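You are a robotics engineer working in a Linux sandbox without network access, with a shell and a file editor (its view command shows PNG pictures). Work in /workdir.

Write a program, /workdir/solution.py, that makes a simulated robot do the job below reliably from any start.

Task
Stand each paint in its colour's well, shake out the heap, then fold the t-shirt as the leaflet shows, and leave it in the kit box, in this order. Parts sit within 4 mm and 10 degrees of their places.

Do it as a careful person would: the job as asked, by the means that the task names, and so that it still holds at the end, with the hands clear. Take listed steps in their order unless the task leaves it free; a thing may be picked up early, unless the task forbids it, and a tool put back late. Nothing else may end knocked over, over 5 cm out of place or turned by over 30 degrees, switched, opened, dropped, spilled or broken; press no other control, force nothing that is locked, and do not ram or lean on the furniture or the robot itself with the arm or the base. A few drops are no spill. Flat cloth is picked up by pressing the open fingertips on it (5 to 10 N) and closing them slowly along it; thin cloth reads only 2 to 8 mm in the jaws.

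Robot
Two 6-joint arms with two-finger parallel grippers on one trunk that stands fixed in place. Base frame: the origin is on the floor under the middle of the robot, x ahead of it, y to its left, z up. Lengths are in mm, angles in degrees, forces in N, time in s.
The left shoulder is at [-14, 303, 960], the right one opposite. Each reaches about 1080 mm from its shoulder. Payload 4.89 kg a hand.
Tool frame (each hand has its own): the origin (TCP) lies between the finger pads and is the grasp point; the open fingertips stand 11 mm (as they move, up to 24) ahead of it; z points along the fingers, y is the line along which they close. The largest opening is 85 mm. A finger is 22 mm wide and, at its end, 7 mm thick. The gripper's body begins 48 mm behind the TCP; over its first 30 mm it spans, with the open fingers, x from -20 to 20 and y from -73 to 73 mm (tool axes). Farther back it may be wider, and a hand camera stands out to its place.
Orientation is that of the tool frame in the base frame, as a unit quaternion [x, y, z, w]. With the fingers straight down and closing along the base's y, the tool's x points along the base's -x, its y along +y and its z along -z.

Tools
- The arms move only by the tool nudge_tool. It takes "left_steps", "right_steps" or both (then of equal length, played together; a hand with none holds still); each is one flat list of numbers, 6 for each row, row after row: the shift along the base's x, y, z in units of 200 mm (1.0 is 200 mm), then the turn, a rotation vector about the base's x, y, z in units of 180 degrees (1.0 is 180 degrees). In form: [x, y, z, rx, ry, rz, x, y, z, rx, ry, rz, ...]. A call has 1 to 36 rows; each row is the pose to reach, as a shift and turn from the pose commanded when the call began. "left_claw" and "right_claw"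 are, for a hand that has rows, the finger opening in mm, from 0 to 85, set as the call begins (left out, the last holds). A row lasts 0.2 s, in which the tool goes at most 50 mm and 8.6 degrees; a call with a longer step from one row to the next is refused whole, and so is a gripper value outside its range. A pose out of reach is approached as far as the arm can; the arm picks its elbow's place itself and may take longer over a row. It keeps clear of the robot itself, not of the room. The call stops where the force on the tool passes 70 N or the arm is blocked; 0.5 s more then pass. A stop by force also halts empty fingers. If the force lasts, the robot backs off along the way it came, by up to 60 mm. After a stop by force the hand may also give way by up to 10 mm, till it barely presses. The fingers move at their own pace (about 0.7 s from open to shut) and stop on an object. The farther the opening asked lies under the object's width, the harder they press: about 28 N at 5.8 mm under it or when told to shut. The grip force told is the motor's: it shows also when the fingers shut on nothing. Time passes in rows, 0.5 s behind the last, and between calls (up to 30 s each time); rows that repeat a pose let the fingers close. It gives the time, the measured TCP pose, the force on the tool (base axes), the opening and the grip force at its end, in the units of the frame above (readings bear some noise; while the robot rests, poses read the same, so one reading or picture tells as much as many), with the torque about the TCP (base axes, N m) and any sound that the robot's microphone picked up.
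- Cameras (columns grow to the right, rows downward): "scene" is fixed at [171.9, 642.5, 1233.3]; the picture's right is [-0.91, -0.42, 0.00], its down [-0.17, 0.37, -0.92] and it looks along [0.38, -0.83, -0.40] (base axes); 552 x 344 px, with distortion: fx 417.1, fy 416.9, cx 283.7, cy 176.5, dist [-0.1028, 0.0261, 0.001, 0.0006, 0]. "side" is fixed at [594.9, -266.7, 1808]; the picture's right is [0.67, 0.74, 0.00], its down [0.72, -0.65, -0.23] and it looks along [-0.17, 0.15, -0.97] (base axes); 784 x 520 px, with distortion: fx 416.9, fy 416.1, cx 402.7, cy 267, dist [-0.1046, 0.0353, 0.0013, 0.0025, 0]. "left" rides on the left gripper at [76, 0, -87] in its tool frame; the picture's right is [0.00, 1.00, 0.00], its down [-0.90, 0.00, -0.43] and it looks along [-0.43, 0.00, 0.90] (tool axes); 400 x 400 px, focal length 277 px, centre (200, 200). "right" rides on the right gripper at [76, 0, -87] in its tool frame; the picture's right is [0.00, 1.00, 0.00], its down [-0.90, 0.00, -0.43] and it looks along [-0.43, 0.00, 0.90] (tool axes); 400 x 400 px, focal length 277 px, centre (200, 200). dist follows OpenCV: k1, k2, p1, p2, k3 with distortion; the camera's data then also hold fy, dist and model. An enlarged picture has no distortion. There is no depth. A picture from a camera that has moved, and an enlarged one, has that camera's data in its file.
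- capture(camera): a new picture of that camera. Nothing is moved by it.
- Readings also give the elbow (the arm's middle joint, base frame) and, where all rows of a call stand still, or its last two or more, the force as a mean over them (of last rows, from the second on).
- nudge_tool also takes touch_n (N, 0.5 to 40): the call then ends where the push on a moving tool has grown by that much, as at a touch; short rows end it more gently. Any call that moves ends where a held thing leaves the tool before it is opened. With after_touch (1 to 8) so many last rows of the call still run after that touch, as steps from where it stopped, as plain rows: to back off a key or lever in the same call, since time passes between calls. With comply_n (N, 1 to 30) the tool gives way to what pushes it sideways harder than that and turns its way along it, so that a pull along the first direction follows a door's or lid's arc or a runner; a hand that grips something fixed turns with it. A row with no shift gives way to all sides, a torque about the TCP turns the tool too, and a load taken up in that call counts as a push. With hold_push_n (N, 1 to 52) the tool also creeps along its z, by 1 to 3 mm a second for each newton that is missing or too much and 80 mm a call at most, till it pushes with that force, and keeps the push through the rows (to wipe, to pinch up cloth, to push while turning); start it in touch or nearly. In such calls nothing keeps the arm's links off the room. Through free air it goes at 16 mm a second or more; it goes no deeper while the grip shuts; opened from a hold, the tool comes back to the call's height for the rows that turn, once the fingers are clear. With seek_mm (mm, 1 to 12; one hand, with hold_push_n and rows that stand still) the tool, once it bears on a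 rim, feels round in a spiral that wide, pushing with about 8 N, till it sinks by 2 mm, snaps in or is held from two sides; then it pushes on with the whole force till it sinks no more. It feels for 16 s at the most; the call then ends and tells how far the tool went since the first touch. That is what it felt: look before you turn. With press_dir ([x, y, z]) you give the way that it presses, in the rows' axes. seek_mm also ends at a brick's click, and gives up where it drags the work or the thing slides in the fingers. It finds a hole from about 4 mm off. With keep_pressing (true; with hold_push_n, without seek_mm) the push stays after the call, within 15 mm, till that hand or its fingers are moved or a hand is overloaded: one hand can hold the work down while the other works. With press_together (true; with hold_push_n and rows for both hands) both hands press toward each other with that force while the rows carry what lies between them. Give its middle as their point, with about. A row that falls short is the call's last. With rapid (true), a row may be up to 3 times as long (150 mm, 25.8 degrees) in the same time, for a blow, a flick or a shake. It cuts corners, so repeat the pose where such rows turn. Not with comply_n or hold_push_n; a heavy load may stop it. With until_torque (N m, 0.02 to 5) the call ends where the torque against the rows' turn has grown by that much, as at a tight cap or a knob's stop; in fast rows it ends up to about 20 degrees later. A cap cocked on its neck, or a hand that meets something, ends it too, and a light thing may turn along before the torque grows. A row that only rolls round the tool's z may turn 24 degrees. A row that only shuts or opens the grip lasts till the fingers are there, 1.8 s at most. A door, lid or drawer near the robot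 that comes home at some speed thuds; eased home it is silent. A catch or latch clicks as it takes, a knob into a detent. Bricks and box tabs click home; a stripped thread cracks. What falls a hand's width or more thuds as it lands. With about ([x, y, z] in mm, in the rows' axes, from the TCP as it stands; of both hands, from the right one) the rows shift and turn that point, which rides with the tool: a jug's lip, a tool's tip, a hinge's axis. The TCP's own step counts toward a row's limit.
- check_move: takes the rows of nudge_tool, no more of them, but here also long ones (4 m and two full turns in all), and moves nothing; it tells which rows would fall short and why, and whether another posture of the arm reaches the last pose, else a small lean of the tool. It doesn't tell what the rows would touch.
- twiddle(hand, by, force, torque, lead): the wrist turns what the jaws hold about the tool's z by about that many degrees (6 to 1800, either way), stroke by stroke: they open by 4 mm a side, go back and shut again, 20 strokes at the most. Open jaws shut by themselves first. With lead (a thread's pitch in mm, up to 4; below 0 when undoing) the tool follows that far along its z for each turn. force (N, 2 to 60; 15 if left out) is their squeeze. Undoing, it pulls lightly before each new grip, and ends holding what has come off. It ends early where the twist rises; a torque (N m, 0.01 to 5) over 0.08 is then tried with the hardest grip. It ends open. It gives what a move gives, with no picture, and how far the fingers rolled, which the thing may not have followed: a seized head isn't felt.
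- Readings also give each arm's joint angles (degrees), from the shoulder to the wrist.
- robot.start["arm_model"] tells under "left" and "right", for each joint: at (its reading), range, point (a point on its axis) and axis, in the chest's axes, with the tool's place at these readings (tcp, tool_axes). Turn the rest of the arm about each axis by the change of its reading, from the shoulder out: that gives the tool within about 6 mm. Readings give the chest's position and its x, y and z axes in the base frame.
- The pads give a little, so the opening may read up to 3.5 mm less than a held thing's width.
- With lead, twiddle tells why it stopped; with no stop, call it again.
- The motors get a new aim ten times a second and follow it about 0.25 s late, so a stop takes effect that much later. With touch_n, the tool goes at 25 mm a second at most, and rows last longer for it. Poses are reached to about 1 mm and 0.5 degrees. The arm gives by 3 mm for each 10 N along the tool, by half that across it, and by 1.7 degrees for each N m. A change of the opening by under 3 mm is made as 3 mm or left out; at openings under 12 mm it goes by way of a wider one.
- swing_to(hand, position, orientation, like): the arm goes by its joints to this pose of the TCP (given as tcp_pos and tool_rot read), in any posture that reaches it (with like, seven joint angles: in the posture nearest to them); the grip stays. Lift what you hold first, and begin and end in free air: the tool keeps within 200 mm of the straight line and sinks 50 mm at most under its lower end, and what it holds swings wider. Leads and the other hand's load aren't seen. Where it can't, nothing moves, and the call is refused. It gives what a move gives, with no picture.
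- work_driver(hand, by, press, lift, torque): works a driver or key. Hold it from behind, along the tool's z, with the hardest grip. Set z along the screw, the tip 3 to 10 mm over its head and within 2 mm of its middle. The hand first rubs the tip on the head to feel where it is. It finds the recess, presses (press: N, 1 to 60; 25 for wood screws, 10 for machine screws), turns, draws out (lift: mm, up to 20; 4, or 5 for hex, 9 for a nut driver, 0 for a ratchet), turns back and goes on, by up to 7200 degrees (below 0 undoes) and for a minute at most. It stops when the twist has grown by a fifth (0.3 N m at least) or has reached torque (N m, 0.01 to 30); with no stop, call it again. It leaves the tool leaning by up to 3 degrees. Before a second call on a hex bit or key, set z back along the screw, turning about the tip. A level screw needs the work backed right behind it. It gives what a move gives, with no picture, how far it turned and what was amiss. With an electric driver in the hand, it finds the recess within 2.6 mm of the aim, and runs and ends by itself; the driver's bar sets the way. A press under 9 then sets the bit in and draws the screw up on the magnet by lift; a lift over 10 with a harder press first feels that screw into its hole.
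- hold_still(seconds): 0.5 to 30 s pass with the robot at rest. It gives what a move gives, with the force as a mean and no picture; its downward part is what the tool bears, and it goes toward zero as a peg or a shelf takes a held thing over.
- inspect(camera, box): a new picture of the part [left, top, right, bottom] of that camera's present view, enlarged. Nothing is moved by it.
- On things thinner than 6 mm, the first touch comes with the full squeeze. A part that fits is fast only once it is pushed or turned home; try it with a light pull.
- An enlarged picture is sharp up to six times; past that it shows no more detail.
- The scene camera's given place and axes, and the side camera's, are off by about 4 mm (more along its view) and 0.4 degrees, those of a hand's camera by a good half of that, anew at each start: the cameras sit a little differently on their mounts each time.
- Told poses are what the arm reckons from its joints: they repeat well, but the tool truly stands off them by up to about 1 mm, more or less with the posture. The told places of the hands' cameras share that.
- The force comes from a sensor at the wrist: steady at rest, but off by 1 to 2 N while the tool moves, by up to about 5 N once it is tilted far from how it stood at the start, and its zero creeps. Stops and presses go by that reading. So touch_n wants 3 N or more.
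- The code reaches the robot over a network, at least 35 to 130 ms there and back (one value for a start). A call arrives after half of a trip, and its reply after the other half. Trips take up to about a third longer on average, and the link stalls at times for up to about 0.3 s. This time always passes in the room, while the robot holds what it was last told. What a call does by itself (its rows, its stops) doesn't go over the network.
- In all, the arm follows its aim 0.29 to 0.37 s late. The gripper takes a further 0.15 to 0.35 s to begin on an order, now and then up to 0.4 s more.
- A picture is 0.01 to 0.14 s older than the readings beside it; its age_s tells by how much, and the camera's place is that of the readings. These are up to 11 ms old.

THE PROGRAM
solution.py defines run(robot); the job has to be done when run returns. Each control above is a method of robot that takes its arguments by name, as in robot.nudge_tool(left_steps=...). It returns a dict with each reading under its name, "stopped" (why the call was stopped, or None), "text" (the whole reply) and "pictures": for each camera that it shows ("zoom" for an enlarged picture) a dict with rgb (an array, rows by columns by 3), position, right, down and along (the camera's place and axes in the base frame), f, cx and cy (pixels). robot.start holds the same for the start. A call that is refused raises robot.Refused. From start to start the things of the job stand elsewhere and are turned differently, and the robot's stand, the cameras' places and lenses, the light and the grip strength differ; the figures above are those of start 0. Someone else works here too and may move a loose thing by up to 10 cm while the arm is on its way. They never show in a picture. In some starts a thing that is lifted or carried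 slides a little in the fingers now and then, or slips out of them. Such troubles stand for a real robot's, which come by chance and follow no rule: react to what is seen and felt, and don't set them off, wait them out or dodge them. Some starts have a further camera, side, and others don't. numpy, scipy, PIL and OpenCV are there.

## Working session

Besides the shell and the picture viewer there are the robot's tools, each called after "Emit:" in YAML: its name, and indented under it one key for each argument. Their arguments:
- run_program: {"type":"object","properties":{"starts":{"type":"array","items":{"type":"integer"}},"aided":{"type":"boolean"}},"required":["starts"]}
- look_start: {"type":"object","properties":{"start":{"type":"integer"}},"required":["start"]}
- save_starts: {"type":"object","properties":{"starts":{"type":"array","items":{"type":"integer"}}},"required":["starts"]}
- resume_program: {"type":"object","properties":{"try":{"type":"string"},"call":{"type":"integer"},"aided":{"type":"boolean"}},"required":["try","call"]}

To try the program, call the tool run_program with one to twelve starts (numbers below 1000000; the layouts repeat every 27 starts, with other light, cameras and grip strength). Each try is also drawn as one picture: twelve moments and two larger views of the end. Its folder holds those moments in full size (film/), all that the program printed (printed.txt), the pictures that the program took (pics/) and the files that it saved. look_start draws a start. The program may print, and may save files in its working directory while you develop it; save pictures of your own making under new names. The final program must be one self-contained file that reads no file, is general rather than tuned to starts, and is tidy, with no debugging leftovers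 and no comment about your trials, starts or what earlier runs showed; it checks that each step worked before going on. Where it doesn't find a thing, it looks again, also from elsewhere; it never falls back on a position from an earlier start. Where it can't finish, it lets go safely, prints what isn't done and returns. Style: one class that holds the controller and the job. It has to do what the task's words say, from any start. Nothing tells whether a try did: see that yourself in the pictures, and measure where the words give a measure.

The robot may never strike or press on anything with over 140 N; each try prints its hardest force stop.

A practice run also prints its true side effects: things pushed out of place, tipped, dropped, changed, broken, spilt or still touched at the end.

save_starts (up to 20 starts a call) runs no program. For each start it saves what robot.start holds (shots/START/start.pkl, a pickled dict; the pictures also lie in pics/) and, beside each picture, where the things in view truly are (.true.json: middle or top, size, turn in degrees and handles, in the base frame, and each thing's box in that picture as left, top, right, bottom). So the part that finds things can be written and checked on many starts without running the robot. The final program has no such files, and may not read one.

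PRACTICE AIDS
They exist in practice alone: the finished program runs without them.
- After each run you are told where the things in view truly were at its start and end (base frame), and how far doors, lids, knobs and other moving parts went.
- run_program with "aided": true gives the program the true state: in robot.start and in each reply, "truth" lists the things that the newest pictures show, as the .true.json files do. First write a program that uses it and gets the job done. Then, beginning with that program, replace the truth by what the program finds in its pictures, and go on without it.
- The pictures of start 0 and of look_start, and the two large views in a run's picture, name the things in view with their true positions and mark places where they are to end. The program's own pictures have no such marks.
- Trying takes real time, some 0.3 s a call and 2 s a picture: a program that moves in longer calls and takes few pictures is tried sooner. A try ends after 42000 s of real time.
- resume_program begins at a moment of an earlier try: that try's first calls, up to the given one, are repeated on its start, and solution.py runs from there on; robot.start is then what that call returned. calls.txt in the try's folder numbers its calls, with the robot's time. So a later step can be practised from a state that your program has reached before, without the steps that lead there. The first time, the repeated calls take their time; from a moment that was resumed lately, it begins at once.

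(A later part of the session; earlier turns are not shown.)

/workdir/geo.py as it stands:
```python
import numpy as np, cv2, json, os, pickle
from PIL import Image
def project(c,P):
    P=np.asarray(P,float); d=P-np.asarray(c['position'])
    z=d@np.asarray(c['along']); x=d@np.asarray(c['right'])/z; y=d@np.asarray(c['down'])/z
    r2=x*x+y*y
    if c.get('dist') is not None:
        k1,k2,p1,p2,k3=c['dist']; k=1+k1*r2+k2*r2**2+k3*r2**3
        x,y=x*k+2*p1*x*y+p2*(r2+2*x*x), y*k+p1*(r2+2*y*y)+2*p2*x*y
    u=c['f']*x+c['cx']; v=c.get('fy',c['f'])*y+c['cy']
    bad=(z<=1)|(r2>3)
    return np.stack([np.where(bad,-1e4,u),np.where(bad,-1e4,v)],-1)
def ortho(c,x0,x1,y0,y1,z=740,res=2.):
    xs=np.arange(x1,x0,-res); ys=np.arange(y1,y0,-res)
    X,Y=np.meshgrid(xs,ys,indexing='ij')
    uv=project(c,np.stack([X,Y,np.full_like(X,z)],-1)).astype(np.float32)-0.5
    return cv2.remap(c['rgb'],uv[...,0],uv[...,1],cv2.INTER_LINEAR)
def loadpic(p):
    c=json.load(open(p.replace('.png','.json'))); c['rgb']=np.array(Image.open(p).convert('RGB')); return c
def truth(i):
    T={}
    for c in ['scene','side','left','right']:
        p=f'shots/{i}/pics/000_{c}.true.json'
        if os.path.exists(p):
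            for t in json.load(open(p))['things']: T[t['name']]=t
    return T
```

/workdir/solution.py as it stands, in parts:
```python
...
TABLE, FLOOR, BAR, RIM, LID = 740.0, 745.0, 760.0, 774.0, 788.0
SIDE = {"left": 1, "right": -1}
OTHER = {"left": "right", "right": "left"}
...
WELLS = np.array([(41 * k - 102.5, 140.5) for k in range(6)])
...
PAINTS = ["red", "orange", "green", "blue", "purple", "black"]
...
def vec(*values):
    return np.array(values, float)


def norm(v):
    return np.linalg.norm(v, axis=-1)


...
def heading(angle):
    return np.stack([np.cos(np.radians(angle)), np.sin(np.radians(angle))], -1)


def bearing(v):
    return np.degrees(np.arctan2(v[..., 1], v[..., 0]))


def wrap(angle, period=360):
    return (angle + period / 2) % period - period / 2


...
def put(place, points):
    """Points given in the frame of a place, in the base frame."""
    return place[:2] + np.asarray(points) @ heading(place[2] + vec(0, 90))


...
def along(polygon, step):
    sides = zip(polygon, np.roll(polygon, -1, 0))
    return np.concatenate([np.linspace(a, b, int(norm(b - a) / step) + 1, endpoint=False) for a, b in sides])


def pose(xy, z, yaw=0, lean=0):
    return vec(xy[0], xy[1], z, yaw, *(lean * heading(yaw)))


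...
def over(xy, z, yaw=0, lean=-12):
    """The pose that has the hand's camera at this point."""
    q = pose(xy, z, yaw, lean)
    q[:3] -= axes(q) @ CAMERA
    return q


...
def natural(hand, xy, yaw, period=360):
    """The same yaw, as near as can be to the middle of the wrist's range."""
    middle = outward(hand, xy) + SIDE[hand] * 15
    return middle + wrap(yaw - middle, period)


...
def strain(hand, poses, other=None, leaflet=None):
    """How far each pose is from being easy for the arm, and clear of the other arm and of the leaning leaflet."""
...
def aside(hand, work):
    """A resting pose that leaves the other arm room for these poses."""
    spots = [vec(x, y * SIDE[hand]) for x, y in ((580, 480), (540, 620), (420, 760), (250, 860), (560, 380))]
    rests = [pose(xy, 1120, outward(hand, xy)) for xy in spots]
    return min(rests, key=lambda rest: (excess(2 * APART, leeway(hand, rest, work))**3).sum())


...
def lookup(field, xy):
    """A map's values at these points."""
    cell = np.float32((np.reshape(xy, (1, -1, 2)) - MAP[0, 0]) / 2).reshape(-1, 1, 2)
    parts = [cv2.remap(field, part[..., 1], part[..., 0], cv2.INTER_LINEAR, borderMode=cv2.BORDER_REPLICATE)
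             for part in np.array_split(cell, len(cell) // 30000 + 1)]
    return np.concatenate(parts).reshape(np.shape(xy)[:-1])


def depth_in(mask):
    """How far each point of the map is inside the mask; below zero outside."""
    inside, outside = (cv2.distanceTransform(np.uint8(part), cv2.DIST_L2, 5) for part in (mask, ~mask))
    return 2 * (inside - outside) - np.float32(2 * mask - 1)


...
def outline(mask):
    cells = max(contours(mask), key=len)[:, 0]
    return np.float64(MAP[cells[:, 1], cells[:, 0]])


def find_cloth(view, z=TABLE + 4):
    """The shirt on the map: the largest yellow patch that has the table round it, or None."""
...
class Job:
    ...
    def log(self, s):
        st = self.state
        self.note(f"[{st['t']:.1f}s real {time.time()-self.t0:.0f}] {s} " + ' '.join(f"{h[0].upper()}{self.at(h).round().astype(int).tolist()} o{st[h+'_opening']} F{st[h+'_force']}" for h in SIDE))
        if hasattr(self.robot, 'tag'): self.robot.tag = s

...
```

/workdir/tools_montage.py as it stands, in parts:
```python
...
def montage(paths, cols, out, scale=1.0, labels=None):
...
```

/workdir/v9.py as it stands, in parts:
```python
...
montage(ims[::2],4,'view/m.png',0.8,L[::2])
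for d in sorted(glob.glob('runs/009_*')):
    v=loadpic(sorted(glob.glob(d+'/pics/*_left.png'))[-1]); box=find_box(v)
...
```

```bash
cd /workdir && f(){ awk -v a=$2 -v b=$3 'match($0,/real [0-9]+\]/){t=substr($0,RSTART+5,RLENGTH-6)+0} t>=a&&t<=b' runs/013_start$1/log.txt | grep -v "    shirt" | sed -e 's/ F\[\([^]]*\)\]/ F[\1]/g' | cut -c1-190 | head -$4; echo; }; f 91 6780 6900 10; f 103 1500 2100 12; f 82 2100 2200 4; f 82 5100 5400 8; f 101 1600 1800 10; grep -h "survey" runs/013_start*/log.txt | cut -d' ' -f4-22 | sed 's/L\[.*//'
```

```text
[535.8s real 6811] seen L[470, -39, 1259, 0, -11, 0] o85.3 F[0.7, 0.1, 0.3] R[580, -480, 1120, -7, 0, 0] o28.1 F[-0.7, 0.4, 0.3]
  hem None [12.7] print 0 area 82864
  SHORT right [ 0.  0. 17.  0. -0.  0.]
[540.6s real 6826] MISS an arm did not get where it was sent L[469, 115, 768, 13, 0, 0] o32.4 F[0.4, 1.1, 0.4] R[199, -215, 783, 69, -9, -24] o32.1 F[1.0, 1.2, -0.1]
[548.1s real 6879] seen L[470, -39, 1259, 0, -12, 0] o85.3 F[-0.3, -0.3, 0.4] R[579, -480, 1120, -7, -1, 0] o45.9 F[-0.1, 0.4, 0.1]
  hem None [12.5] print 0 area 83040
  SHORT right [ 1.  0. 17. -0. -0. -0.]
[553.3s real 6894] MISS an arm did not get where it was sent L[470, 112, 769, 8, 0, 0] o32.1 F[-0.1, 0.4, 0.4] R[200, -216, 783, -112, -10, -24] o32.1 F[0.7, 2.1, -0.4]

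[218.7s real 1566] laid L[330, 205, 774, 90, 0, 0] o4.4 F[1.0, -2.4, 0.0] R[333, -266, 774, 90, -7, 3] o5.3 F[0.0, 1.3, 1.0]
[224.2s real 1663] seen L[519, -30, 1264, 0, -8, 0] o85.1 F[-0.1, -0.8, -0.1] R[580, -480, 1120, -7, 0, 1] o28.1 F[-0.1, 0.4, 0.5]
  hem [161. -46.  -0.] [1.8] print 0 area 95436
  top 140 sleeves [243. 244.]
  HEMLAY R
[229.4s real 1699] pressed [3.5 2.2] L[579, 93, 765, -90, 0, 0] o32.0 F[0.9, -0.6, 4.4] R[578, -188, 766, 90, 0, 0] o32.4 F[0.0, -0.4, 3.2]
[230.3s real 1728] pressed [4.  6.8] L[579, 93, 765, -90, 0, 0] o32.0 F[0.9, -0.5, 4.9] R[578, -188, 766, 90, 0, 0] o32.4 F[-1.0, -0.8, 7.8]
[231.2s real 1754] pressed [6.6 6.9] L[579, 93, 765, -90, 0, 0] o32.0 F[0.2, 0.0, 7.5] R[578, -188, 766, 90, 0, 0] o32.4 F[-0.8, -0.7, 7.9]
[232.9s real 1802] pinched L[578, 94, 770, -90, 0, 0] o2.3 F[0.1, -0.7, -0.4] R[578, -188, 770, 90, 0, 0] o2.1 F[-0.6, 0.3, 1.0]
[238.5s real 1939] shaken L[450, 108, 1265, -90, 0, 0] o2.3 F[-0.1, -1.0, -0.4] R[450, -169, 1265, 90, 0, 0] o2.1 F[0.1, 0.4, 0.2]
[243.4s real 2060] laid L[734, 109, 774, -90, 0, 0] o2.3 F[-0.3, -0.7, 0.3] R[734, -168, 775, 90, 0, 0] o2.1 F[-0.1, 0.1, 0.7]

[242.8s real 2121] taut 473 L[500, 213, 1204, 90, 0, 0] o0.0 F[-0.4, 0.2, 0.3] R[500, -274, 1204, 90, 0, 0] o5.2 F[-0.4, -0.9, 0.2]
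[243.7s real 2147] MISS the t-shirt slipped or caught L[500, 206, 1204, 90, 0, 0] o0.0 F[-0.4, 0.1, 0.7] R[500, -266, 1204, 90, 0, 0] o5.2 F[-0.4, -0.6, -0.1]

[386.9s real 5111] pressed [5.7] L[344, -193, 766, -104, 0, 0] o34.1 F[-0.9, 1.4, 6.3] R[580, -480, 1120, -6, 0, 0] o28.1 F[-0.5, -0.1, 0.6]
[387.8s real 5131] pressed [3.8] L[343, -193, 766, -104, 0, 0] o33.5 F[-0.7, 1.0, 4.4] R[580, -480, 1120, -6, 0, 0] o28.1 F[-0.6, -0.2, 0.5]
[393.6s real 5289] pinched L[344, -193, 772, -104, 0, 0] o7.3 F[-0.7, -0.2, 0.3] R[580, -480, 1120, -6, 0, 0] o28.1 F[-0.6, -0.1, 0.4]
  stopped: stopped in row 13 (left hand): the held thing left the tool; the commanded pose is now the measured one
[396.7s real 5353] MISS the t-shirt slipped or caught L[344, -193, 1304, -104, 8, 1] o0.0 F[-0.8, 0.2, 0.1] R[580, -480, 1120, -6, 0, 0] o28.1 F[-0.7, -0.8, 0.5]
[401.6s real 5383] seen L[496, -30, 1260, 0, -12, 0] o84.8 F[-0.6, -0.6, 0.9] R[580, -480, 1120, -6, 0, 0] o28.1 F[-0.2, -0.5, 0.4]
  hem None [] print 0 area 29128

[228.2s real 1615] seen L[506, 10, 1259, 0, -12, 0] o85.2 F[-0.5, 0.0, -0.9] R[580, -480, 1120, -6, 0, 0] o28.0 F[-0.2, 0.3, -0.2]
  hem None [11.6] print 7408 area 90528
[233.8s real 1648] pressed [6.4 0.1] L[514, 112, 766, 39, 0, 0] o32.4 F[-0.6, 1.5, 5.4] R[265, -251, 767, 76, -5, -19] o32.0 F[0.9, -0.7, -0.6]
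[234.6s real 1674] pressed [5.7 3.8] L[514, 112, 766, 39, 0, 0] o32.4 F[-0.2, 1.2, 4.7] R[265, -251, 766, 76, -5, -19] o32.0 F[0.7, -1.0, 3.1]
[235.5s real 1701] pressed [4.3 3.9] L[514, 112, 766, 39, 0, 0] o32.4 F[-0.3, 0.8, 3.3] R[265, -251, 766, 76, -5, -19] o32.0 F[0.3, -1.1, 3.2]
  stopped: stopped in row 1 (right hand): the force on the tool passed its limit at 70 N (the readings are from after the
[237.6s real 1781] pinched L[514, 112, 767, 39, 0, 0] o3.6 F[-0.5, -0.4, 0.5] R[265, -250, 766, 76, -5, -19] o3.2 F[0.9, -1.0, -0.1]
  stopped: stopped in row 15 (right hand): the force on the tool changed by as much as was asked; the commanded pose now 

survey [ 499.7 -120.7  -77.4] spot [260.  10.   0.] hub [470.   0.] park
survey [ 586.1  102.5 -175.1] spot [320. -30.   0.] hub [520.   0.] park [520.
survey [ 422.1 -196.9   64.5] spot [210. -30.   0.] hub [420.   0.] park
survey [461.6  47.3 164.9] spot [250. -30.   0.] hub [460.  30.] park [460. 420. -90.]
survey [454.7   2.7 -66.9] spot [220.  60.   0.] hub [480.  10.] park [480.
survey [ 475.3  -44.6 -125.4] spot [260.   0.   0.] hub [470.   0.]
survey [352.   46.2 -13.1] spot [230.  30. -15.] hub [400.   0.] park [400. 480.
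survey [480.4 -41.4  51.7] spot [230.  20.   0.] hub [420.   0.] park [420.
survey [ 381.5   25.  -162.5] spot [230.  10. -15.] hub [400. -10.] park [400. 460.
survey [411.7  91.3  87. ] spot [210.  60.   0.] hub [420.  20.] park
survey [360.9 -21.9  89.7] spot [200. -30.   0.] hub [420.   0.] park [420. 420.
survey [487.5 -26.3 124.5] spot [260. -30.   0.] hub [470.   0.] park [470. 420. -90.]
```

```bash
cd /workdir && awk 'match($0,/real [0-9]+\]/){t=substr($0,RSTART+5,RLENGTH-6)+0} t>=1930&&t<=2300' runs/013_start103/log.txt | cut -c1-190 | head; ls runs/013_start103/pics | sed -n '172,180p' | tr '\n' ' '; cat tools_montage.py | head -30; cat dry.sh; sed -n 1,200p fake3.py
```

```text
[238.5s real 1939] shaken L[450, 108, 1265, -90, 0, 0] o2.3 F[-0.1, -1.0, -0.4] R[450, -169, 1265, 90, 0, 0] o2.1 F[0.1, 0.4, 0.2]
    shirt [[450, 127, 1246], [460, -181, 1248], [498, -214, 897], [469, 134, 902]] [437.0, -34.0, 827.0] 0.15 1255.0
    shirt [[231, 128, 1215], [241, -182, 1217], [301, -207, 869], [281, 130, 875]] [268.0, -36.0, 799.0] 0.16 1224.0
[243.4s real 2060] laid L[734, 109, 774, -90, 0, 0] o2.3 F[-0.3, -0.7, 0.3] R[734, -168, 775, 90, 0, 0] o2.1 F[-0.1, 0.1, 0.7]
[248.9s real 2193] seen L[519, -30, 1263, 0, -8, 0] o85.1 F[0.2, -0.6, -0.4] R[580, -480, 1120, -7, 0, 0] o28.1 F[-0.1, 0.5, 0.4]
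    shirt [[834, -226, 752], [678, -365, 654], [451, -253, 741], [586, -29, 747]] [420.0, -73.0, 742.0] 0.77 780.0
  hem None [12.5] print 0 area 109456
[254.2s real 2238] pressed [2.3 7.6] L[812, -223, 767, -18, 25, -8] o31.5 F[0.4, -1.2, 1.8] R[409, -232, 767, 19, 0, 0] o32.0 F[-1.5, -0.1, 8.4]
[255.2s real 2263] pressed [2.6 4.3] L[812, -223, 767, -18, 25, -8] o31.5 F[0.6, -1.1, 2.1] R[409, -232, 767, 19, 0, 0] o32.0 F[-0.1, -1.0, 5.1]
import sys, numpy as np
from PIL import Image, ImageDraw
def montage(paths, cols, out, scale=1.0, labels=None):
    ims=[Image.open(p).convert('RGB') if isinstance(p,str) else Image.fromarray(p) for p in paths]
    w=int(max(i.width for i in ims)*scale); h=int(max(i.height for i in ims)*scale)
    rows=(len(ims)+cols-1)//cols
    M=Image.new('RGB',(w*cols,h*rows))
    for k,im in enumerate(ims):
        im=im.resize((int(im.width*scale),int(im.height*scale)),Image.LANCZOS)
        d=ImageDraw.Draw(im); d.text((3,3),str(labels[k]) if labels else str(k),fill=(255,255,0))
        M.paste(im,((k%cols)*w,(k//cols)*h))
    M.save(out)
#!/bin/bash
# dry run on two cores: dry.sh "0 1 2" "3 4 5"
cd /workdir; python fake3.py $1 > f1.txt 2>&1 &
mkdir -p /tmp/w2; cd /tmp/w2; ln -sf /workdir/shots /workdir/layouts.pkl .; python /workdir/fake3.py $2 > /workdir/f2.txt 2>&1
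wait; cat /workdir/f1.txt /workdir/f2.txt | cut -c1-330
# dry run of the whole job with a scripted cloth
from fake2 import *
import traceback
class Fake3(Fake2):
    def __init__(s,i):
        super().__init__(i); t=s.T['yellow t-shirt']; c=K.vec(*t['centre'][:2]); tip=K.vec(*t['own_corners'][2][:2])
        hull=np.float32([*(c+95*K.heading(np.arange(0,360,20))),tip+20*K.unit(tip-c)]); s.cloth=cv2.convexHull(hull)[:,0]; s.stage=0; s.job=None; s.clothheld=False; s.inbox=False
    def nudge_tool(s,**kw):
        kw=dict(kw); closing=[h for h in S.SIDE if kw.get(h+'_claw')==0]; opening=[h for h in S.SIDE if kw.get(h+'_claw',0)>10]
        if closing: s.clothheld=True
        elif opening and s.clothheld: s.clothheld=False; s.next()
        if 'touch_n' in kw and 'left_steps' in kw and 'right_steps' in kw:
            for h in S.SIDE: n=len(kw[h+'_steps'])//6; kw[h+'_steps']=kw[h+'_steps'][:6*max(1,n//2)]
        bar=kw.get('left_claw')==40 and s.q('left')[2]<775 and abs(S.local(s.box,s.q('left')[:2])[1]-141.5)<8
        keep=s.held.get('left') if 'left_claw' not in kw else None
        if bar: q=s.q('left'); kw['left_claw']=55
        st=super().nudge_tool(**kw)
        if bar: s.held['left']=('box',S.local(q[[0,1,3]],s.box[:2]),s.box[2]-q[3])
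        return st
    def next(s):
        sp=s.job.spot; P=lambda p: S.put(sp,np.array(p,float))
        flat=S.SHIRT
        shapes=[[(50,-250),(130,-110),(260,30),(320,205),(200,140),(70,-60)],
                [(0,-265),(0,265),(90,220),(150,120),(335,130),(320,80),(200,-100),(80,-200)],
                [(5,-245),(5,245),(40,240),(60,160),(365,160),(365,-160),(60,-160),(40,-240)],
                flat, np.minimum(flat,(999,90)), np.clip(flat,(0,-90),(999,90)), np.clip(flat,(0,-90),(218,90)), None]
        import inspect; st=[f.function for f in inspect.stack()]
        if 'recover' in st or 'lift_one' in st: k=0
        elif 'lift_two' in st: k=1 if s.stage==1 else 2
        elif 'lift_hem' in st: k=3
        else: k=s.stage
        sh=shapes[k]; s.stage=k+1; s.cloth=None if sh is None else P(sh); s.inbox=sh is None
if __name__=='__main__':
    for k in (map(int,sys.argv[1:]) if len(sys.argv)>1 else range(27)):
        f=Fake3(k); j=f.job=S.Job(f); j.zooms=False; t0=S.time.time()
        try: j.work()
        except Exception: print(k,traceback.format_exc()[-400:])
        log=open('log.txt').read()
        print(k,round(f.st['t']),'%.0fs'%(S.time.time()-t0),j.spot,j.hub,j.park[:2],'stage',f.stage,'miss',log.count('MISS'),'slides',log.count('slid to'),'leaf',int(f.margin),'plans',[l.split()[1] for l in log.splitlines() if l.startswith('  plan')],len(f.warn),'; '.join(' '.join(map(str,w))[:130] for w in f.warn[:2]))
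```

```bash
cd /workdir && cat > seen.py <<'EOF'
# loads the 'seen' pictures of a batch with the truth beside them
import glob,re,json,ast,numpy as np
from PIL import Image
def view_of(p):
    j=json.load(open(p[:-4]+'.json')); j['rgb']=np.array(Image.open(p).convert('RGB')); return j
def seen(run):
    pics=sorted(glob.glob(f'runs/{run}/pics/*.png')); z=[i for i,p in enumerate(pics) if p.endswith('zoom.png')]
    L=open(f'runs/{run}/log.txt').read().splitlines(); k=0; out=[]
    for i,l in enumerate(L):
        if re.match(r'\[.*?\] seen ',l):
            if k>=len(z): break
            m=re.match(r'    shirt (\[\[.*\]\]) (\[.*\]) (\S+) (\S+)',L[i+1]) if i+1<len(L) else None
            out.append(dict(pic=pics[z[k]-1],zoom=pics[z[k]],corners=np.array(ast.literal_eval(m[1])) if m else None,neck=np.array(ast.literal_eval(m[2])) if m else None,open=float(m[3]) if m else None,next=L[i+2] if i+2<len(L) else ''))
            k+=1
        if l.startswith('  TRUTH'): k+=1
    return out
EOF
cat > v10.py <<'EOF'
import solution as S, glob, numpy as np
from seen import *
import itertools,cv2
from scipy.optimize import least_squares
def hem(cloth):
    depth = S.depth_in(cloth); L,B=S.LENGTH,S.BODY
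    edge = S.along(np.array([(L - 160, B), (L, B), (L, -B), (L - 160, -B)]), 8); edge = edge[(edge[:, 0] > L - 160)]
    corners = cv2.approxPolyDP(np.float32(S.outline(cloth)), 8, True)[:, 0]; fits=[]
    for a, b in itertools.permutations(np.float64(corners), 2):
        yaw = S.bearing(a - b) - 90
        place = S.vec(*(a + b) / 2 - L * S.heading(yaw), yaw)
        if abs(S.norm(a - b) - 2 * B) < 60 and S.lookup(depth, S.put(place, (L - 80, 0))) > 50:
            fit = least_squares(lambda change: S.lookup(depth, S.put(place + change - 1, edge)), np.ones(3), diff_step=0.3, loss="soft_l1", f_scale=3)
            fits.append((abs(fit.fun).mean(), *place + fit.x - 1))
    return min(fits) if fits else None
for run in sorted(glob.glob('runs/013_*')):
    run=run[5:]
    for e in seen(run):
        if not e['next'].startswith('  hem'): continue
        m=re.search(r'\[([0-9.]+)\] print',e['next'])
        if not m or not 3.0<float(m[1])<10.6: continue
        v=view_of(e['pic']); c=S.find_cloth(v); f=hem(c); pl=np.array(f[1:])
        hc=S.put(pl,[(430,160),(430,-160)]); d=S.norm(hc[:,None]-e['corners'][None,:2,:2]).min(1)
        print(run,e['pic'][-12:-9],round(f[0],1),pl.round(),'corner err',d.round(),'open',e['open'])
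EOF
python v10.py
```

```text
013_start101 347 9.4 [283. 240. -73.] corner err [187.  35.] open 0.67
013_start103 214 6.9 [ 722.    2. -180.] corner err [300. 354.] open 0.77
013_start103 232 10.5 [128. 105. -31.] corner err [ 45. 292.] open 0.54
013_start103 249 4.1 [ 482. -315.   91.] corner err [325.   6.] open 0.61
013_start82 287 8.4 [ 671.  -93. -182.] corner err [294. 140.] open 0.56
013_start85 171 10.3 [ 265. -202.   77.] corner err [ 93. 180.] open 0.7
013_start86 354 7.9 [164. 164. -50.] corner err [ 38. 320.] open 0.35
013_start88 232 3.4 [236.  36. -16.] corner err [ 8. 10.] open 0.83
013_start90 344 5.0 [ 13.  21. -15.] corner err [ 6. 31.] open 0.53
013_start91 306 6.8 [173. 207. -62.] corner err [268.  41.] open 0.38
013_start91 380 8.3 [284. 261. -81.] corner err [200.  36.] open 0.64
013_start92 155 8.1 [129. 288. -41.] corner err [163. 247.] open 0.4
013_start92 356 7.4 [127. 198. -48.] corner err [123. 244.] open 0.4
013_start93 162 10.4 [ 251. -300.   76.] corner err [ 70. 173.] open 0.67
013_start96 142 9.0 [179. 197. -42.] corner err [187. 247.] open 0.44
013_start96 160 9.9 [ 298. -293.   75.] corner err [ 65. 170.] open 0.66
```

```bash
cd /workdir && cat > v10.py <<'EOF'
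import solution as S, glob, numpy as np
from seen import *
import itertools,cv2
from scipy.optimize import least_squares
def hem(cloth,side,spot):
    depth = S.depth_in(cloth); L,B=S.LENGTH,S.BODY
    edge = S.along(np.array([(L - side, B), (L, B), (L, -B), (L - side, -B)]), 8); edge = edge[(edge[:, 0] > L - side)]
    corners = cv2.approxPolyDP(np.float32(S.outline(cloth)), 8, True)[:, 0]; fits=[]
    for a, b in itertools.permutations(np.float64(corners), 2):
        yaw = S.bearing(a - b) - 90
        place = S.vec(*(a + b) / 2 - L * S.heading(yaw), yaw)
        if abs(S.wrap(yaw-spot))<45 and abs(S.norm(a - b) - 2 * B) < 70 and S.lookup(depth, S.put(place, (L - 80, 0))) > 50:
            fit = least_squares(lambda change: S.lookup(depth, S.put(place + change - 1, edge)), np.ones(3), diff_step=0.3, loss="soft_l1", f_scale=3)
            fits.append((abs(fit.fun).mean(), *place + fit.x - 1))
    return min(fits) if fits else None
for run in sorted(glob.glob('runs/013_*')+glob.glob('runs/009_*')):
    run=run[5:]
    m=re.search(r'spot \[([^\]]*)\]',open(f'runs/{run}/log.txt').read())
    if not m: continue
    spot=float(m[1].split()[2])
    for e in seen(run):
        if not e['next'].startswith('  hem') or e['corners'] is None: continue
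        m=re.search(r'\[([0-9.]+)\] print',e['next'])
        if m and float(m[1])<3.0: continue
        v=view_of(e['pic']); c=S.find_cloth(v)
        if c is None: continue
        hc=e['corners'][:2,:2]; true=abs(S.norm(hc[0]-hc[1])-305)<40 and hc[:,0].min()>400
        f=hem(c,100,spot)
        if f is None:
            if true: print(run,e['pic'][-12:-9],'none but true')
            continue
        pl=np.array(f[1:]); d=S.norm(S.put(pl,[(430,160),(430,-160)])[:,None]-hc[None]).min(1)
        if f[0]<11 or true: print(run,e['pic'][-12:-9],round(f[0],1),pl.round(),'corner err',d.round(),'open',e['open'],true)
EOF
python v10.py
```

```text
009_start56 177 1.4 [130. 121.  -2.] corner err [9. 9.] open 0.69 True
009_start56 194 1.3 [284. 118.   0.] corner err [10.  4.] open 0.93 True
009_start57 161 2.0 [168. -38.  -0.] corner err [19.  9.] open 0.7 True
009_start57 178 1.0 [322. -34.   1.] corner err [14. 10.] open 0.94 True
009_start60 161 9.1 [100.  44. -16.] corner err [198. 262.] open 0.69 False
009_start60 183 2.4 [110. -29.  -2.] corner err [2. 6.] open 0.69 True
009_start60 200 2.1 [253. -25.  -1.] corner err [9. 7.] open 0.92 True
009_start60 217 1.9 [256. -34.   0.] corner err [ 9. 15.] open 0.96 True
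009_start61 143 6.8 [224. 313. -57.] corner err [ 47. 200.] open 0.37 False
009_start61 162 9.2 [107. 154. -31.] corner err [195. 250.] open 0.7 False
009_start61 181 1.5 [135.  58. -12.] corner err [3. 6.] open 0.78 True
009_start61 198 1.4 [238.  27. -15.] corner err [ 9. 12.] open 0.94 True
009_start62 162 1.4 [156. 157. -14.] corner err [8. 7.] open 0.72 True
009_start62 178 1.6 [294. 125. -15.] corner err [26. 16.] open 0.94 True
009_start64 162 9.2 [ 96. 109. -27.] corner err [184. 240.] open 0.69 False
009_start64 182 2.6 [128.  32. -13.] corner err [4. 6.] open 0.76 True
009_start64 199 2.0 [248.  14. -15.] corner err [3. 6.] open 0.96 True
009_start66 143 8.5 [ 97. 198. -43.] corner err [ 58. 263.] open 0.43 False
009_start66 165 9.4 [ 34.  52. -16.] corner err [182. 243.] open 0.64 False
009_start66 185 1.2 [68.  7. -6.] corner err [3. 3.] open 0.73 True
009_start66 202 1.9 [203. -19.  -2.] corner err [10. 12.] open 0.91 True
009_start66 219 1.2 [204. -34.   1.] corner err [6. 5.] open 0.78 True
009_start66 236 1.1 [204. -35.   1.] corner err [6. 5.] open 0.93 True
009_start68 163 1.8 [132.  48.  -4.] corner err [4. 5.] open 0.72 True
009_start68 180 2.0 [268.  16.   0.] corner err [17.  2.] open 0.94 True
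009_start72 162 1.4 [ 99. 111.  -3.] corner err [3. 3.] open 0.7 True
009_start72 179 1.1 [248.  99.  -0.] corner err [2. 6.] open 0.92 True
009_start77 142 6.6 [214. 250. -37.] corner err [131. 192.] open 0.38 False
009_start77 163 9.7 [155. 133. -16.] corner err [175. 226.] open 0.64 False
009_start77 182 1.1 [182.  58.  -3.] corner err [2. 3.] open 0.7 True
009_start77 199 1.8 [324.  59.   0.] corner err [6. 9.] open 0.91 True
013_start101 162 9.8 [ 89.  72. -15.] corner err [175. 221.] open 0.62 False
013_start101 347 9.0 [102. -95.  16.] corner err [241. 186.] open 0.67 False
013_start103 141 10.4 [234. 170. -40.] corner err [130. 198.] open 0.4 False
013_start103 177 10.3 [ 405. -383.   41.] corner err [320.   2.] open 0.77 False
013_start103 195 10.1 [100.  30. -30.] corner err [ 42. 349.] open 0.53 False
013_start103 214 5.6 [208.  16.  -8.] corner err [13. 23.] open 0.77 True
013_start103 232 10.2 [120.  80. -27.] corner err [ 46. 285.] open 0.54 False
013_start103 249 5.7 [ 449. -308.   85.] corner err [319.   6.] open 0.61 True
013_start103 267 5.7 [ 123. -227.   43.] corner err [24. 36.] open 0.4 False
013_start82 141 6.6 [167. 213. -40.] corner err [  4. 219.] open 0.34 False
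013_start82 160 9.4 [ 84.  75. -18.] corner err [194. 271.] open 0.67 False
013_start82 191 8.7 [115. 133. -42.] corner err [144. 308.] open 0.43 False
013_start82 210 9.6 [123. 121. -49.] corner err [124. 320.] open 0.6 False
013_start82 287 8.8 [ 69.  58. -22.] corner err [117. 240.] open 0.56 False
013_start82 331 6.3 [ 163. -172.   39.] corner err [284.  70.] open 0.34 False
013_start85 152 8.5 [122. 298. -38.] corner err [ 60. 236.] open 0.33 False
013_start85 171 9.3 [ 62. 148. -17.] corner err [181. 253.] open 0.7 False
013_start86 172 10.0 [100. 101. -21.] corner err [177. 248.] open 0.66 False
013_start86 354 3.6 [160. 162. -51.] corner err [ 39. 327.] open 0.35 False
013_start88 163 10.2 [174. 223. -64.] corner err [193. 307.] open 0.65 False
013_start88 232 3.4 [236.  37. -16.] corner err [ 8. 10.] open 0.83 True
013_start90 162 9.3 [ 65. 113. -17.] corner err [190. 257.] open 0.66 False
013_start90 328 6.6 [ 33.  61. -28.] corner err [ 63. 155.] open 0.31 False
013_start90 344 4.7 [ 11.  15. -14.] corner err [ 2. 30.] open 0.53 False
013_start91 143 5.8 [209. 277. -60.] corner err [ 15. 238.] open 0.35 False
013_start91 380 8.6 [293. 266. -83.] corner err [197.  44.] open 0.64 False
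013_start92 155 6.6 [122. 281. -41.] corner err [165. 254.] open 0.4 False
013_start92 173 8.7 [ 49. 152. -18.] corner err [162. 223.] open 0.66 False
013_start92 356 6.1 [123. 195. -48.] corner err [116. 254.] open 0.4 False
013_start93 144 7.7 [ 74. 172. -37.] corner err [164. 256.] open 0.37 False
013_start93 162 9.2 [ 48.  34. -14.] corner err [172. 234.] open 0.67 False
013_start96 142 8.2 [172. 191. -41.] corner err [184. 251.] open 0.44 False
013_start96 160 9.5 [107.  60. -18.] corner err [169. 222.] open 0.66 False
```

```bash
cd /workdir && cat > t5.py <<'EOF'
import solution as S, pickle, numpy as np, glob, json
from solution import *
for k in range(27):
    t={x['name']:x for x in json.load(open(glob.glob(f'shots/{k}/pics/*scene*.true.json')[0]))} if glob.glob(f'shots/{k}/pics/*scene*.true.json') else None
    break
print(open('fake2.py').read()[:2500])
EOF
python t5.py
```

```text
Traceback (most recent call last):
  File "/workdir/t5.py", line 4, in <module>
    t={x['name']:x for x in json.load(open(glob.glob(f'shots/{k}/pics/*scene*.true.json')[0]))} if glob.glob(f'shots/{k}/pics/*scene*.true.json') else None
       ~^^^^^^^^
TypeError: string indices must be integers, not 'str'
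```

```bash
cd /workdir && cat fake2.py | cut -c1-260; sed -n 1,60p fake.py | cut -c1-260; cat src/x_paints.py
```

```text
# kinematic stand-in with a drawn box and pots
from fake import *
import solution as S
RGB={'red':(190,40,40),'orange':(230,120,40),'green':(80,150,70),'blue':(60,100,200),'purple':(140,90,200),'black':(55,55,55)}
class Fake2(Fake):
    def __init__(s,i):
        super().__init__(i); s.i=i; b=s.T['kit box']; s.box=K.vec(*b['centre'][:2],b['yaw'])
        s.pots={k:S.local(s.box,K.vec(*s.T[k+' fabric paint']['centre'][:2])) for k in RGB}; s.held={}; s.cloth=None; s.touch=1.; s.margin=1e9
    def nudge_tool(s,**kw):
        kw=dict(kw); t=kw.pop('touch_n',None)
        before={h:s.q(h) for h in S.SIDE}
        for h in S.SIDE:
            q=before[h]
            if h+'_claw' in kw:
                s.held.pop(h,None)
                if kw[h+'_claw']<30 and q[2]<805:
                    l=S.local(s.box,q[:2])
                    for k,p in s.pots.items():
                        if S.norm(p-l)<6: s.held[h]=(k,); kw[h+'_claw']=30
                    if kw[h+'_claw']<5 and abs((abs(l)-S.BOX).max()+2.5)<6: s.held[h]=('box',S.local(q[[0,1,3]],s.box[:2]),s.box[2]-q[3]); kw[h+'_claw']=5
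        st=super().nudge_tool(**kw)
        for h,g in s.held.items():
            q=s.q(h)
            if g[0]=='box':
                s.box=K.vec(*S.put(q[[0,1,3]],g[1]),K.wrap(q[3]+g[2]))
                for r in np.array(kw.get(h+'_steps',[])).reshape(-1,6):
                    p=K.vec(*(before[h][:2]+200*r[:2]),before[h][3]+180*r[5]); b=K.vec(*S.put(p,g[1]),p[2]+g[2]); o=S.put(b,S.along(S.rectangle(S.BOX),20))
                    d=min(-cv2.pointPolygonTest(np.float32(s.lay['L']),tuple(x),True) for x in o); s.margin=min(s.margin,d)
                    if o[:,0].min()<s.xf-30: s.w('overhang',int(s.xf-o[:,0].min())); break
            else: s.pots[g[0]]=S.local(s.box,q[:2])
        return st
    def q(s,h): return q_of(np.array(s.st[h+'_tcp_pos']),Rot.from_quat(s.st[h+'_tool_rot']).as_matrix())
    def render(s,h,size=400,box=(0,0,400,400)):
        R=Rot.from_quat(s.st[h+'_tool_rot']).as_matrix(); k=size/(box[2]-box[0])
        c=dict(position=np.array(s.st[h+'_tcp_pos'])+R@K.CAMERA,right=R[:,1],down=R@K.vec(-.903,0,-.43),along=R@K.vec(-.43,0,.903),f=277.*k,cx=(200.-box[0])*k,cy=(200.-box[1])*k)
        u,v=np.meshgrid(np.arange(size)+.5,np.arange(size)+.5); d=c['along']+((u-c['cx'])/c['f'])[...,None]*c['right']+((v-c['cy'])/c['f'])[...,None]*c['down']
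        P=lambda z: c['position'][:2]+((z-c['position'][2])/np.minimum(d[...,2],-1e-3))[...,None]*d[...,:2]
        top=np.full((700,1000,3),(110,90,80),np.uint8); px=lambda P: np.int32(np.stack([(P[...,1]+600)/2,P[...,0]/2],-1))
        yl={2:1088,8:1088,18:1088,23:1030,10:1000,7:1000}.get(s.i,max(min(s.lay['yl'],1050),830)); xf=max(s.xf,184)
        cv2.fillPoly(top,[px(np.array([(xf,yl-1250),(xf+800,yl-1250),(xf+800,yl),(xf,yl)]))],(50,100,80))
        cv2.fillPoly(top,[px(s.lay['L'])],(200,200,195))
        if s.cloth is not None: cv2.fillPoly(top,[px(s.cloth)],(200,150,30))
        p=P(740); im=cv2.remap(top,np.float32((p[...,1]+600)/2),np.float32(p[...,0]/2),cv2.INTER_LINEAR)
        im[(abs(S.local(s.box,P(774)))<S.BOX).all(-1)]=(200,200,195)
        l=S.local(s.box,P(760))
        for w,col in zip(S.WELLS,RGB.values()): im[S.norm(l-w)<19.5]=col; im[S.norm(l-w)<16]=np.array(col)//2
        if getattr(s,'inbox',0): im[(abs(l-(0,-25))<(90,110)).all(-1)]=(200,150,30); im[(abs(l-(0,-25))<(40,40)).all(-1)]=(200,200,200)
        l=S.local(s.box,P(788))
        for k,w in s.pots.items(): im[S.norm(l-w)<15]=RGB[k]
        c['rgb']=cv2.GaussianBlur(im,(0,0),.7); return c
if __name__=='__main__':
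    import traceback
    for k in (map(int,sys.argv[1:]) if len(sys.argv)>1 else range(27)):
        f=Fake2(k); j=S.Job(f)
        try: j.work()
        except Exception: print(k,traceback.format_exc()[-300:])
        log=open('log.txt').read()
        print(k,round(f.st['t']),list(j.bias),'miss',log.count('MISS'),'slides',log.count('slid to'),'leaf',int(f.margin),[l[:22] for l in log.splitlines() if l.startswith('lane')],len(f.warn),'; '.join(' '.join(map(str,w))[:90] for w in f.warn[:3]))
# kinematic stand-in for the robot: catches errors, unreachable poses and near collisions before a real try
import sys, pickle, numpy as np, copy, cv2
from scipy.spatial.transform import Rotation as Rot
from core0 import ik
from geo import truth
import core2 as K
LAY=pickle.load(open('layouts.pkl','rb'))
class Refused(Exception): pass
def q_of(p,R):
    z=R[:,2]; lean=np.degrees(np.arccos(np.clip(-z[2],-1,1)))*K.unit(z[:2])
    x=Rot.from_rotvec([-lean[1],lean[0],0],degrees=True).apply(-R[:,0]); return K.vec(*p,K.bearing(x),*lean)
class Fake:
    Refused=Refused
    def __init__(s,i):
        s.start=pickle.load(open(f'shots/{i}/start.pkl','rb')); s.T=truth(i); s.start['truth']=list(s.T.values()); s.st={k:v for k,v in s.start.items() if k!='pictures'}
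        s.lay=LAY[i]; s.warn=[]; s.n=0; s.cloth=None; s.tag=''
        l=s.lay['leaf']; s.lc=K.vec(*l['centre'][:2]); a=l['yaw']+90; s.lf=np.array([K.heading(a),K.heading(a+90)])
        d,w=np.meshgrid(np.linspace(0,1,12),np.linspace(-210,210,18)); xy=s.lc+np.stack([-96+192*d,w],-1)@s.lf
        s.leaf=np.c_[xy.reshape(-1,2),(740+265*d).ravel(),np.zeros(d.size)][None]
        s.xf=min(l['centre'][0]-570,s.lay['B'][:,0].min()-15) if 'xf2' not in s.lay else s.lay['xf2']
    def w(s,*a): s.warn.append((s.n,s.tag[:14])+a)
    def nudge_tool(s,**kw):
        st=s.st=dict(s.st); st['stopped']=None; st['text']=''; n=0; Q={}; s.n+=1
        for h in('left','right'):
            p0=np.array(st[h+'_tcp_pos']); R0=Rot.from_quat(st[h+'_tool_rot']); Q[h]=[q_of(p0,R0.as_matrix())]
            if h+'_steps' not in kw: continue
            rows=np.array(kw[h+'_steps']).reshape(-1,6); assert np.isfinite(rows).all()
            if 'touch_n' in kw: rows=rows[:max(1,int(len(rows)*s.touch))]; st['stopped']='touch'
            n=len(rows); assert n<=36
            pp,Rp=p0,R0; m=3 if kw.get('rapid') else 1; q6=st[h+'_joint angles'][6]; Q[h]=[]; bad=None
            for r in rows:
                p=p0+r[:3]*200; R=Rot.from_rotvec(r[3:]*np.pi)*R0
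                if np.linalg.norm(p-pp)>50*m or np.degrees((R*Rp.inv()).magnitude())>8.6*m: raise Refused('step')
                pp,Rp=p,R; j=ik(h,p,R.as_matrix()); Q[h].append(q_of(p,R.as_matrix()))
                if j is None: bad=('unreachable',h,p.round().tolist()); continue
                j=j[0]
                if abs(j[5])>170 or abs(j[5]-q6)>90 or j[2]>152 or j[3]<-60 or not 15<j[4]<165: bad=('joint',h,p.round().tolist(),j.round().tolist())
                q6=j[5]; st[h+'_joint angles']=[j[0],j[1],0,*j[2:]]
            if bad: s.w(*bad)
            st[h+'_tcp_pos']=p.round(1).tolist(); st[h+'_tool_rot']=R.as_quat().tolist()
            if h+'_claw' in kw: st[h+'_opening']=max(kw[h+'_claw'],3)
            st[h+'_force']=[0,0,5. if p[2]<770 else 0.]
        B={h:K.arm(h,np.array(Q[h]))[2] for h in Q}
        g=K.gap(B['left'],B['right'])
        if g.min()<40: s.w('arms',int(g.min()),int(g.argmin()),len(g),[Q[h][min(g.argmin(),len(Q[h])-1)].round().astype(int).tolist() for h in Q])
        for h in B:
            if h+'_steps' not in kw: continue
            g=K.gap(B[h][:,:18],B[h][:,36:])
            if g.min()<20: s.w('self',h,int(g.min()))
            g=K.gap(B[h],s.leaf)
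            if g.min()<12: s.w('leaflet',h,int(g.min()),'ball',int((np.linalg.norm(B[h][g.argmin()][:,None,:3]-s.leaf[0][None,:,:3],axis=-1).min(1)-B[h][g.argmin()][:,3]).argmin())//6,Q[h][g.argmin()].round().tolist())
            low=(B[h][:,24:,2]-B[h][:,24:,3]).min()
            if low<755: s.w('low',h,int(low))
        st['t']+=0.2*n+0.7
        return st
    touch=0.3
    def render(s,h,size=400,box=(0,0,400,400)):
        R=Rot.from_quat(s.st[h+'_tool_rot']).as_matrix(); k=size/(box[2]-box[0])
        c=dict(position=np.array(s.st[h+'_tcp_pos'])+R@K.CAMERA,right=R[:,1],down=R@K.vec(-.903,0,-.43),along=R@K.vec(-.43,0,.903),f=277.*k,cx=(200.-box[0])*k,cy=(200.-box[1])*k)
        u,v=np.meshgrid(np.arange(size)+.5,np.arange(size)+.5); d=c['along']+((u-c['cx'])/c['f'])[...,None]*c['right']+((v-c['cy'])/c['f'])[...,None]*c['down']
    def lane(self, y0, y1):
        xs = np.arange(300, 700, 4)
        room = self.room_at(grid((300, min(y0, y1)), (696, max(y0, y1)), 4)).min(1)
        return xs[np.minimum(room, 186).argmax()], room.max()

    def work(self):
        self.survey()
        self.stand_paints()
        self.log('PAINTS DONE')
        self.move({'right': aside('right', [pose(xy, z) for xy in put(self.box, rectangle(BOX)) for z in (RIM, 1100)])}, step=FAST)
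        self.home = self.box
        lane, room = self.lane(max(self.box[1], 0), 560); self.note('lane', lane, room)
        self.slide_box(vec(lane, 520, 90 if self.home[0] % 2 < 1 else -90), lane)
        self.log(f'PARKED {self.box.round(1)}')
        self.slide_box(self.home, lane)
        self.log(f'HOME {self.box.round(1)} {self.home.round(1)}')


def run(robot):
    job = Job(robot)
    try:
        job.work()
    except Exception:
        import traceback; job.note(traceback.format_exc()); print('EXC')
```

```bash
cd /workdir && cp -r src src013 && cat > t5.py <<'EOF'
import solution as S, numpy as np
from solution import *
from geo import truth
for k in range(27):
    T=truth(k); b=T['kit box']; box=vec(*b['centre'][:2],b['yaw'])
    spots=np.vstack([put(box,WELLS),[T[c+' fabric paint']['centre'][:2] for c in PAINTS]])
    out=[]
    for h in SIDE:
        ys=[natural(h,xy,box[2],180) for xy in spots]
        grasp=np.array([pose(xy,LID,y) for xy,y in zip(spots,ys)])
        rest=aside(OTHER[h],grasp)
        g=strain(h,grasp,rest)
        L=np.array([strain(h,np.array([over(xy,LID+170,natural(h,xy,y+t),0) for t in (0,90,-90,180)]),rest) for xy,y in zip(spots,ys)])
        out.append(f"{h[0]} grasp {g.max():.0f} look0 {L[:,0].max():.0f} best {L.min(1).max():.0f}")
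    print(k,box.round(),' | '.join(out))
EOF
python t5.py
```

```text
0 [ 421. -195.   64.] l grasp 0 look0 117 best 0 | r grasp 185 look0 0 best 0
1 [463.  46. 165.] l grasp 0 look0 0 best 0 | r grasp 0 look0 0 best 0
2 [521.  36.  68.] l grasp 0 look0 0 best 0 | r grasp 0 look0 0 best 0
3 [600. -18.   1.] l grasp 0 look0 0 best 0 | r grasp 0 look0 24 best 0
4 [452.   8. -67.] l grasp 0 look0 0 best 0 | r grasp 0 look0 0 best 0
5 [ 471.  -42. -125.] l grasp 0 look0 0 best 0 | r grasp 0 look0 0 best 0
6 [ 454.  -55. -175.] l grasp 0 look0 0 best 0 | r grasp 0 look0 0 best 0
7 [353.  42. -13.] l grasp 57 look0 0 best 0 | r grasp 0 look0 0 best 0
8 [429.  59. -90.] l grasp 0 look0 0 best 0 | r grasp 0 look0 0 best 0
9 [476. -43.  52.] l grasp 0 look0 0 best 0 | r grasp 0 look0 0 best 0
10 [ 384.   23. -162.] l grasp 0 look0 0 best 0 | r grasp 0 look0 0 best 0
11 [414.  91.  87.] l grasp 67 look0 0 best 0 | r grasp 0 look0 42 best 0
12 [359. -24.  90.] l grasp 0 look0 0 best 0 | r grasp 0 look0 10 best 0
13 [469.  41. -84.] l grasp 0 look0 0 best 0 | r grasp 0 look0 0 best 0
14 [543. 123. 156.] l grasp 0 look0 0 best 0 | r grasp 0 look0 0 best 0
15 [490. -27. 125.] l grasp 0 look0 0 best 0 | r grasp 0 look0 0 best 0
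16 [480.  78.  67.] l grasp 0 look0 0 best 0 | r grasp 0 look0 0 best 0
17 [543.  24. 147.] l grasp 0 look0 0 best 0 | r grasp 0 look0 0 best 0
18 [461.  93.  38.] l grasp 0 look0 0 best 0 | r grasp 0 look0 0 best 0
19 [468.  44. -99.] l grasp 0 look0 0 best 0 | r grasp 0 look0 0 best 0
20 [ 499. -127.  -78.] l grasp 0 look0 148 best 0 | r grasp 0 look0 0 best 0
21 [448.  16. 145.] l grasp 0 look0 0 best 0 | r grasp 0 look0 0 best 0
22 [ 586.  103. -175.] l grasp 0 look0 0 best 0 | r grasp 0 look0 49 best 0
23 [ 550.  143. -132.] l grasp 0 look0 0 best 0 | r grasp 0 look0 190 best 0
24 [437.  66. -58.] l grasp 0 look0 0 best 0 | r grasp 0 look0 0 best 0
25 [ 543.   78. -143.] l grasp 0 look0 0 best 0 | r grasp 0 look0 0 best 0
26 [ 484.  -39. -124.] l grasp 0 look0 0 best 0 | r grasp 0 look0 0 best 0
```

```bash
cd /workdir && ls -d runs/*start73; grep -E "MISS|gripped|loose" runs/009_start73/log.txt | cut -c1-200 | head -14; python - <<'EOF'
import glob
from tools_montage import montage
from PIL import Image
import numpy as np
p=sorted(glob.glob('runs/009_start73/pics/*.png'))
q=[x for x in p if 'left' in x or 'right' in x][-6:]
print(q)
ims=[np.array(Image.open(x).convert('RGB').crop((80,0,320,240)).resize((480,480),Image.LANCZOS)) for x in q[-3:]]
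montage(ims,3,'view/m.png',scale=0.8)
EOF
```

```text
runs/009_start73
[7.7s real 18] box [466.   44.5 -99.4] loose {'red': [62.0, -13.0], 'orange': [-68.0, -85.0], 'green': [-2.0, -10.0], 'blue': [64.0, -87.0], 'purple': [-66.0, -6.0], 'black': [0.0, -90.0]} L[435, -8, 
[24.5s real 54] gripped purple [472.3 108. ] [472.0, 108.0, 767.0] L[472, 108, 800, -100, 0, 0] o29.5 F[-0.1, -0.5, 3.8] R[580, -480, 1119, -6, 0, 0] o85.3 F[0.2, -0.1, 0.3]
[27.6s real 62] MISS the purple paint slipped out of the fingers L[598, -40, 851, -99, 0, 0] o23.2 F[-0.4, -0.2, -0.3] R[580, -480, 1119, -6, 0, 0] o85.3 F[0.1, -0.1, 0.1]
[31.6s real 72] box [465.9  44.7 -99.5] loose {'red': [62.0, -13.0], 'orange': [-68.0, -85.0], 'green': [-2.0, -10.0], 'blue': [64.0, -86.0], 'purple': [60.0, 158.0], 'black': [0.0, -89.0]} L[432, -6,
[40.3s real 90] gripped purple [612.1 -38.8] [607.0, -40.0, 774.0] L[611, -39, 800, -99, 0, 0] o37.2 F[-3.5, 0.8, 2.7] R[580, -480, 1119, -6, 0, 0] o85.3 F[-0.2, -0.4, 0.2]
[40.3s real 90] MISS the purple paint is not between the fingers L[611, -39, 800, -99, 0, 0] o37.2 F[-3.5, 0.8, 2.7] R[580, -480, 1119, -6, 0, 0] o85.3 F[-0.2, -0.4, 0.2]
[44.7s real 101] box [468.4  43.8 -99.3] loose {'red': [62.0, -13.0], 'orange': [-68.0, -85.0], 'green': [-2.0, -10.0], 'blue': [64.0, -87.0], 'purple': [59.0, 157.0], 'black': [0.0, -90.0]} L[432, -6
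[53.4s real 120] gripped purple [613.8 -37.5] [608.0, -39.0, 774.0] L[613, -38, 801, -99, -1, 0] o35.1 F[-3.0, 0.8, 3.9] R[580, -480, 1119, -6, 0, 0] o85.3 F[0.3, -0.3, 0.5]
[53.4s real 120] MISS the purple paint is not between the fingers L[613, -38, 801, -99, -1, 0] o35.1 F[-3.0, 0.8, 3.9] R[580, -480, 1119, -6, 0, 0] o85.3 F[0.3, -0.3, 0.5]
[57.9s real 132] box [470.5  42.9 -99.1] loose {'red': [62.0, -13.0], 'orange': [-69.0, -84.0], 'green': [-2.0, -10.0], 'blue': [64.0, -87.0], 'purple': [59.0, 157.0], 'black': [-0.0, -91.0]} L[435, -
[67.4s real 149] gripped purple [614.9 -37.5] [610.0, -40.0, 774.0] L[615, -37, 800, -99, 0, 0] o35.1 F[-2.3, 0.5, 3.8] R[580, -480, 1119, -6, 0, 0] o85.3 F[-0.5, -0.7, 0.0]
[67.4s real 149] MISS the purple paint is not between the fingers L[615, -37, 800, -99, 0, 0] o35.1 F[-2.3, 0.5, 3.8] R[580, -480, 1119, -6, 0, 0] o85.3 F[-0.5, -0.7, 0.0]
[71.5s real 158] box [472.7  42.1 -99. ] loose {'red': [62.0, -14.0], 'orange': [-68.0, -85.0], 'green': [-2.0, -10.0], 'blue': [64.0, -87.0], 'purple': [58.0, 156.0], 'black': [0.0, -91.0]} L[437, -9
[80.6s real 175] gripped purple [617.4 -37.9] [613.0, -40.0, 774.0] L[617, -38, 800, -99, 0, 0] o35.1 F[-1.5, -0.1, 3.3] R[580, -480, 1119, -6, 0, 0] o85.3 F[0.0, 0.1, 0.0]
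['runs/009_start73/pics/111_left.png', 'runs/009_start73/pics/113_left.png', 'runs/009_start73/pics/115_left.png', 'runs/009_start73/pics/123_left.png', 'runs/009_start73/pics/125_left.png', 'runs/009_start73/pics/127_left.png']
```

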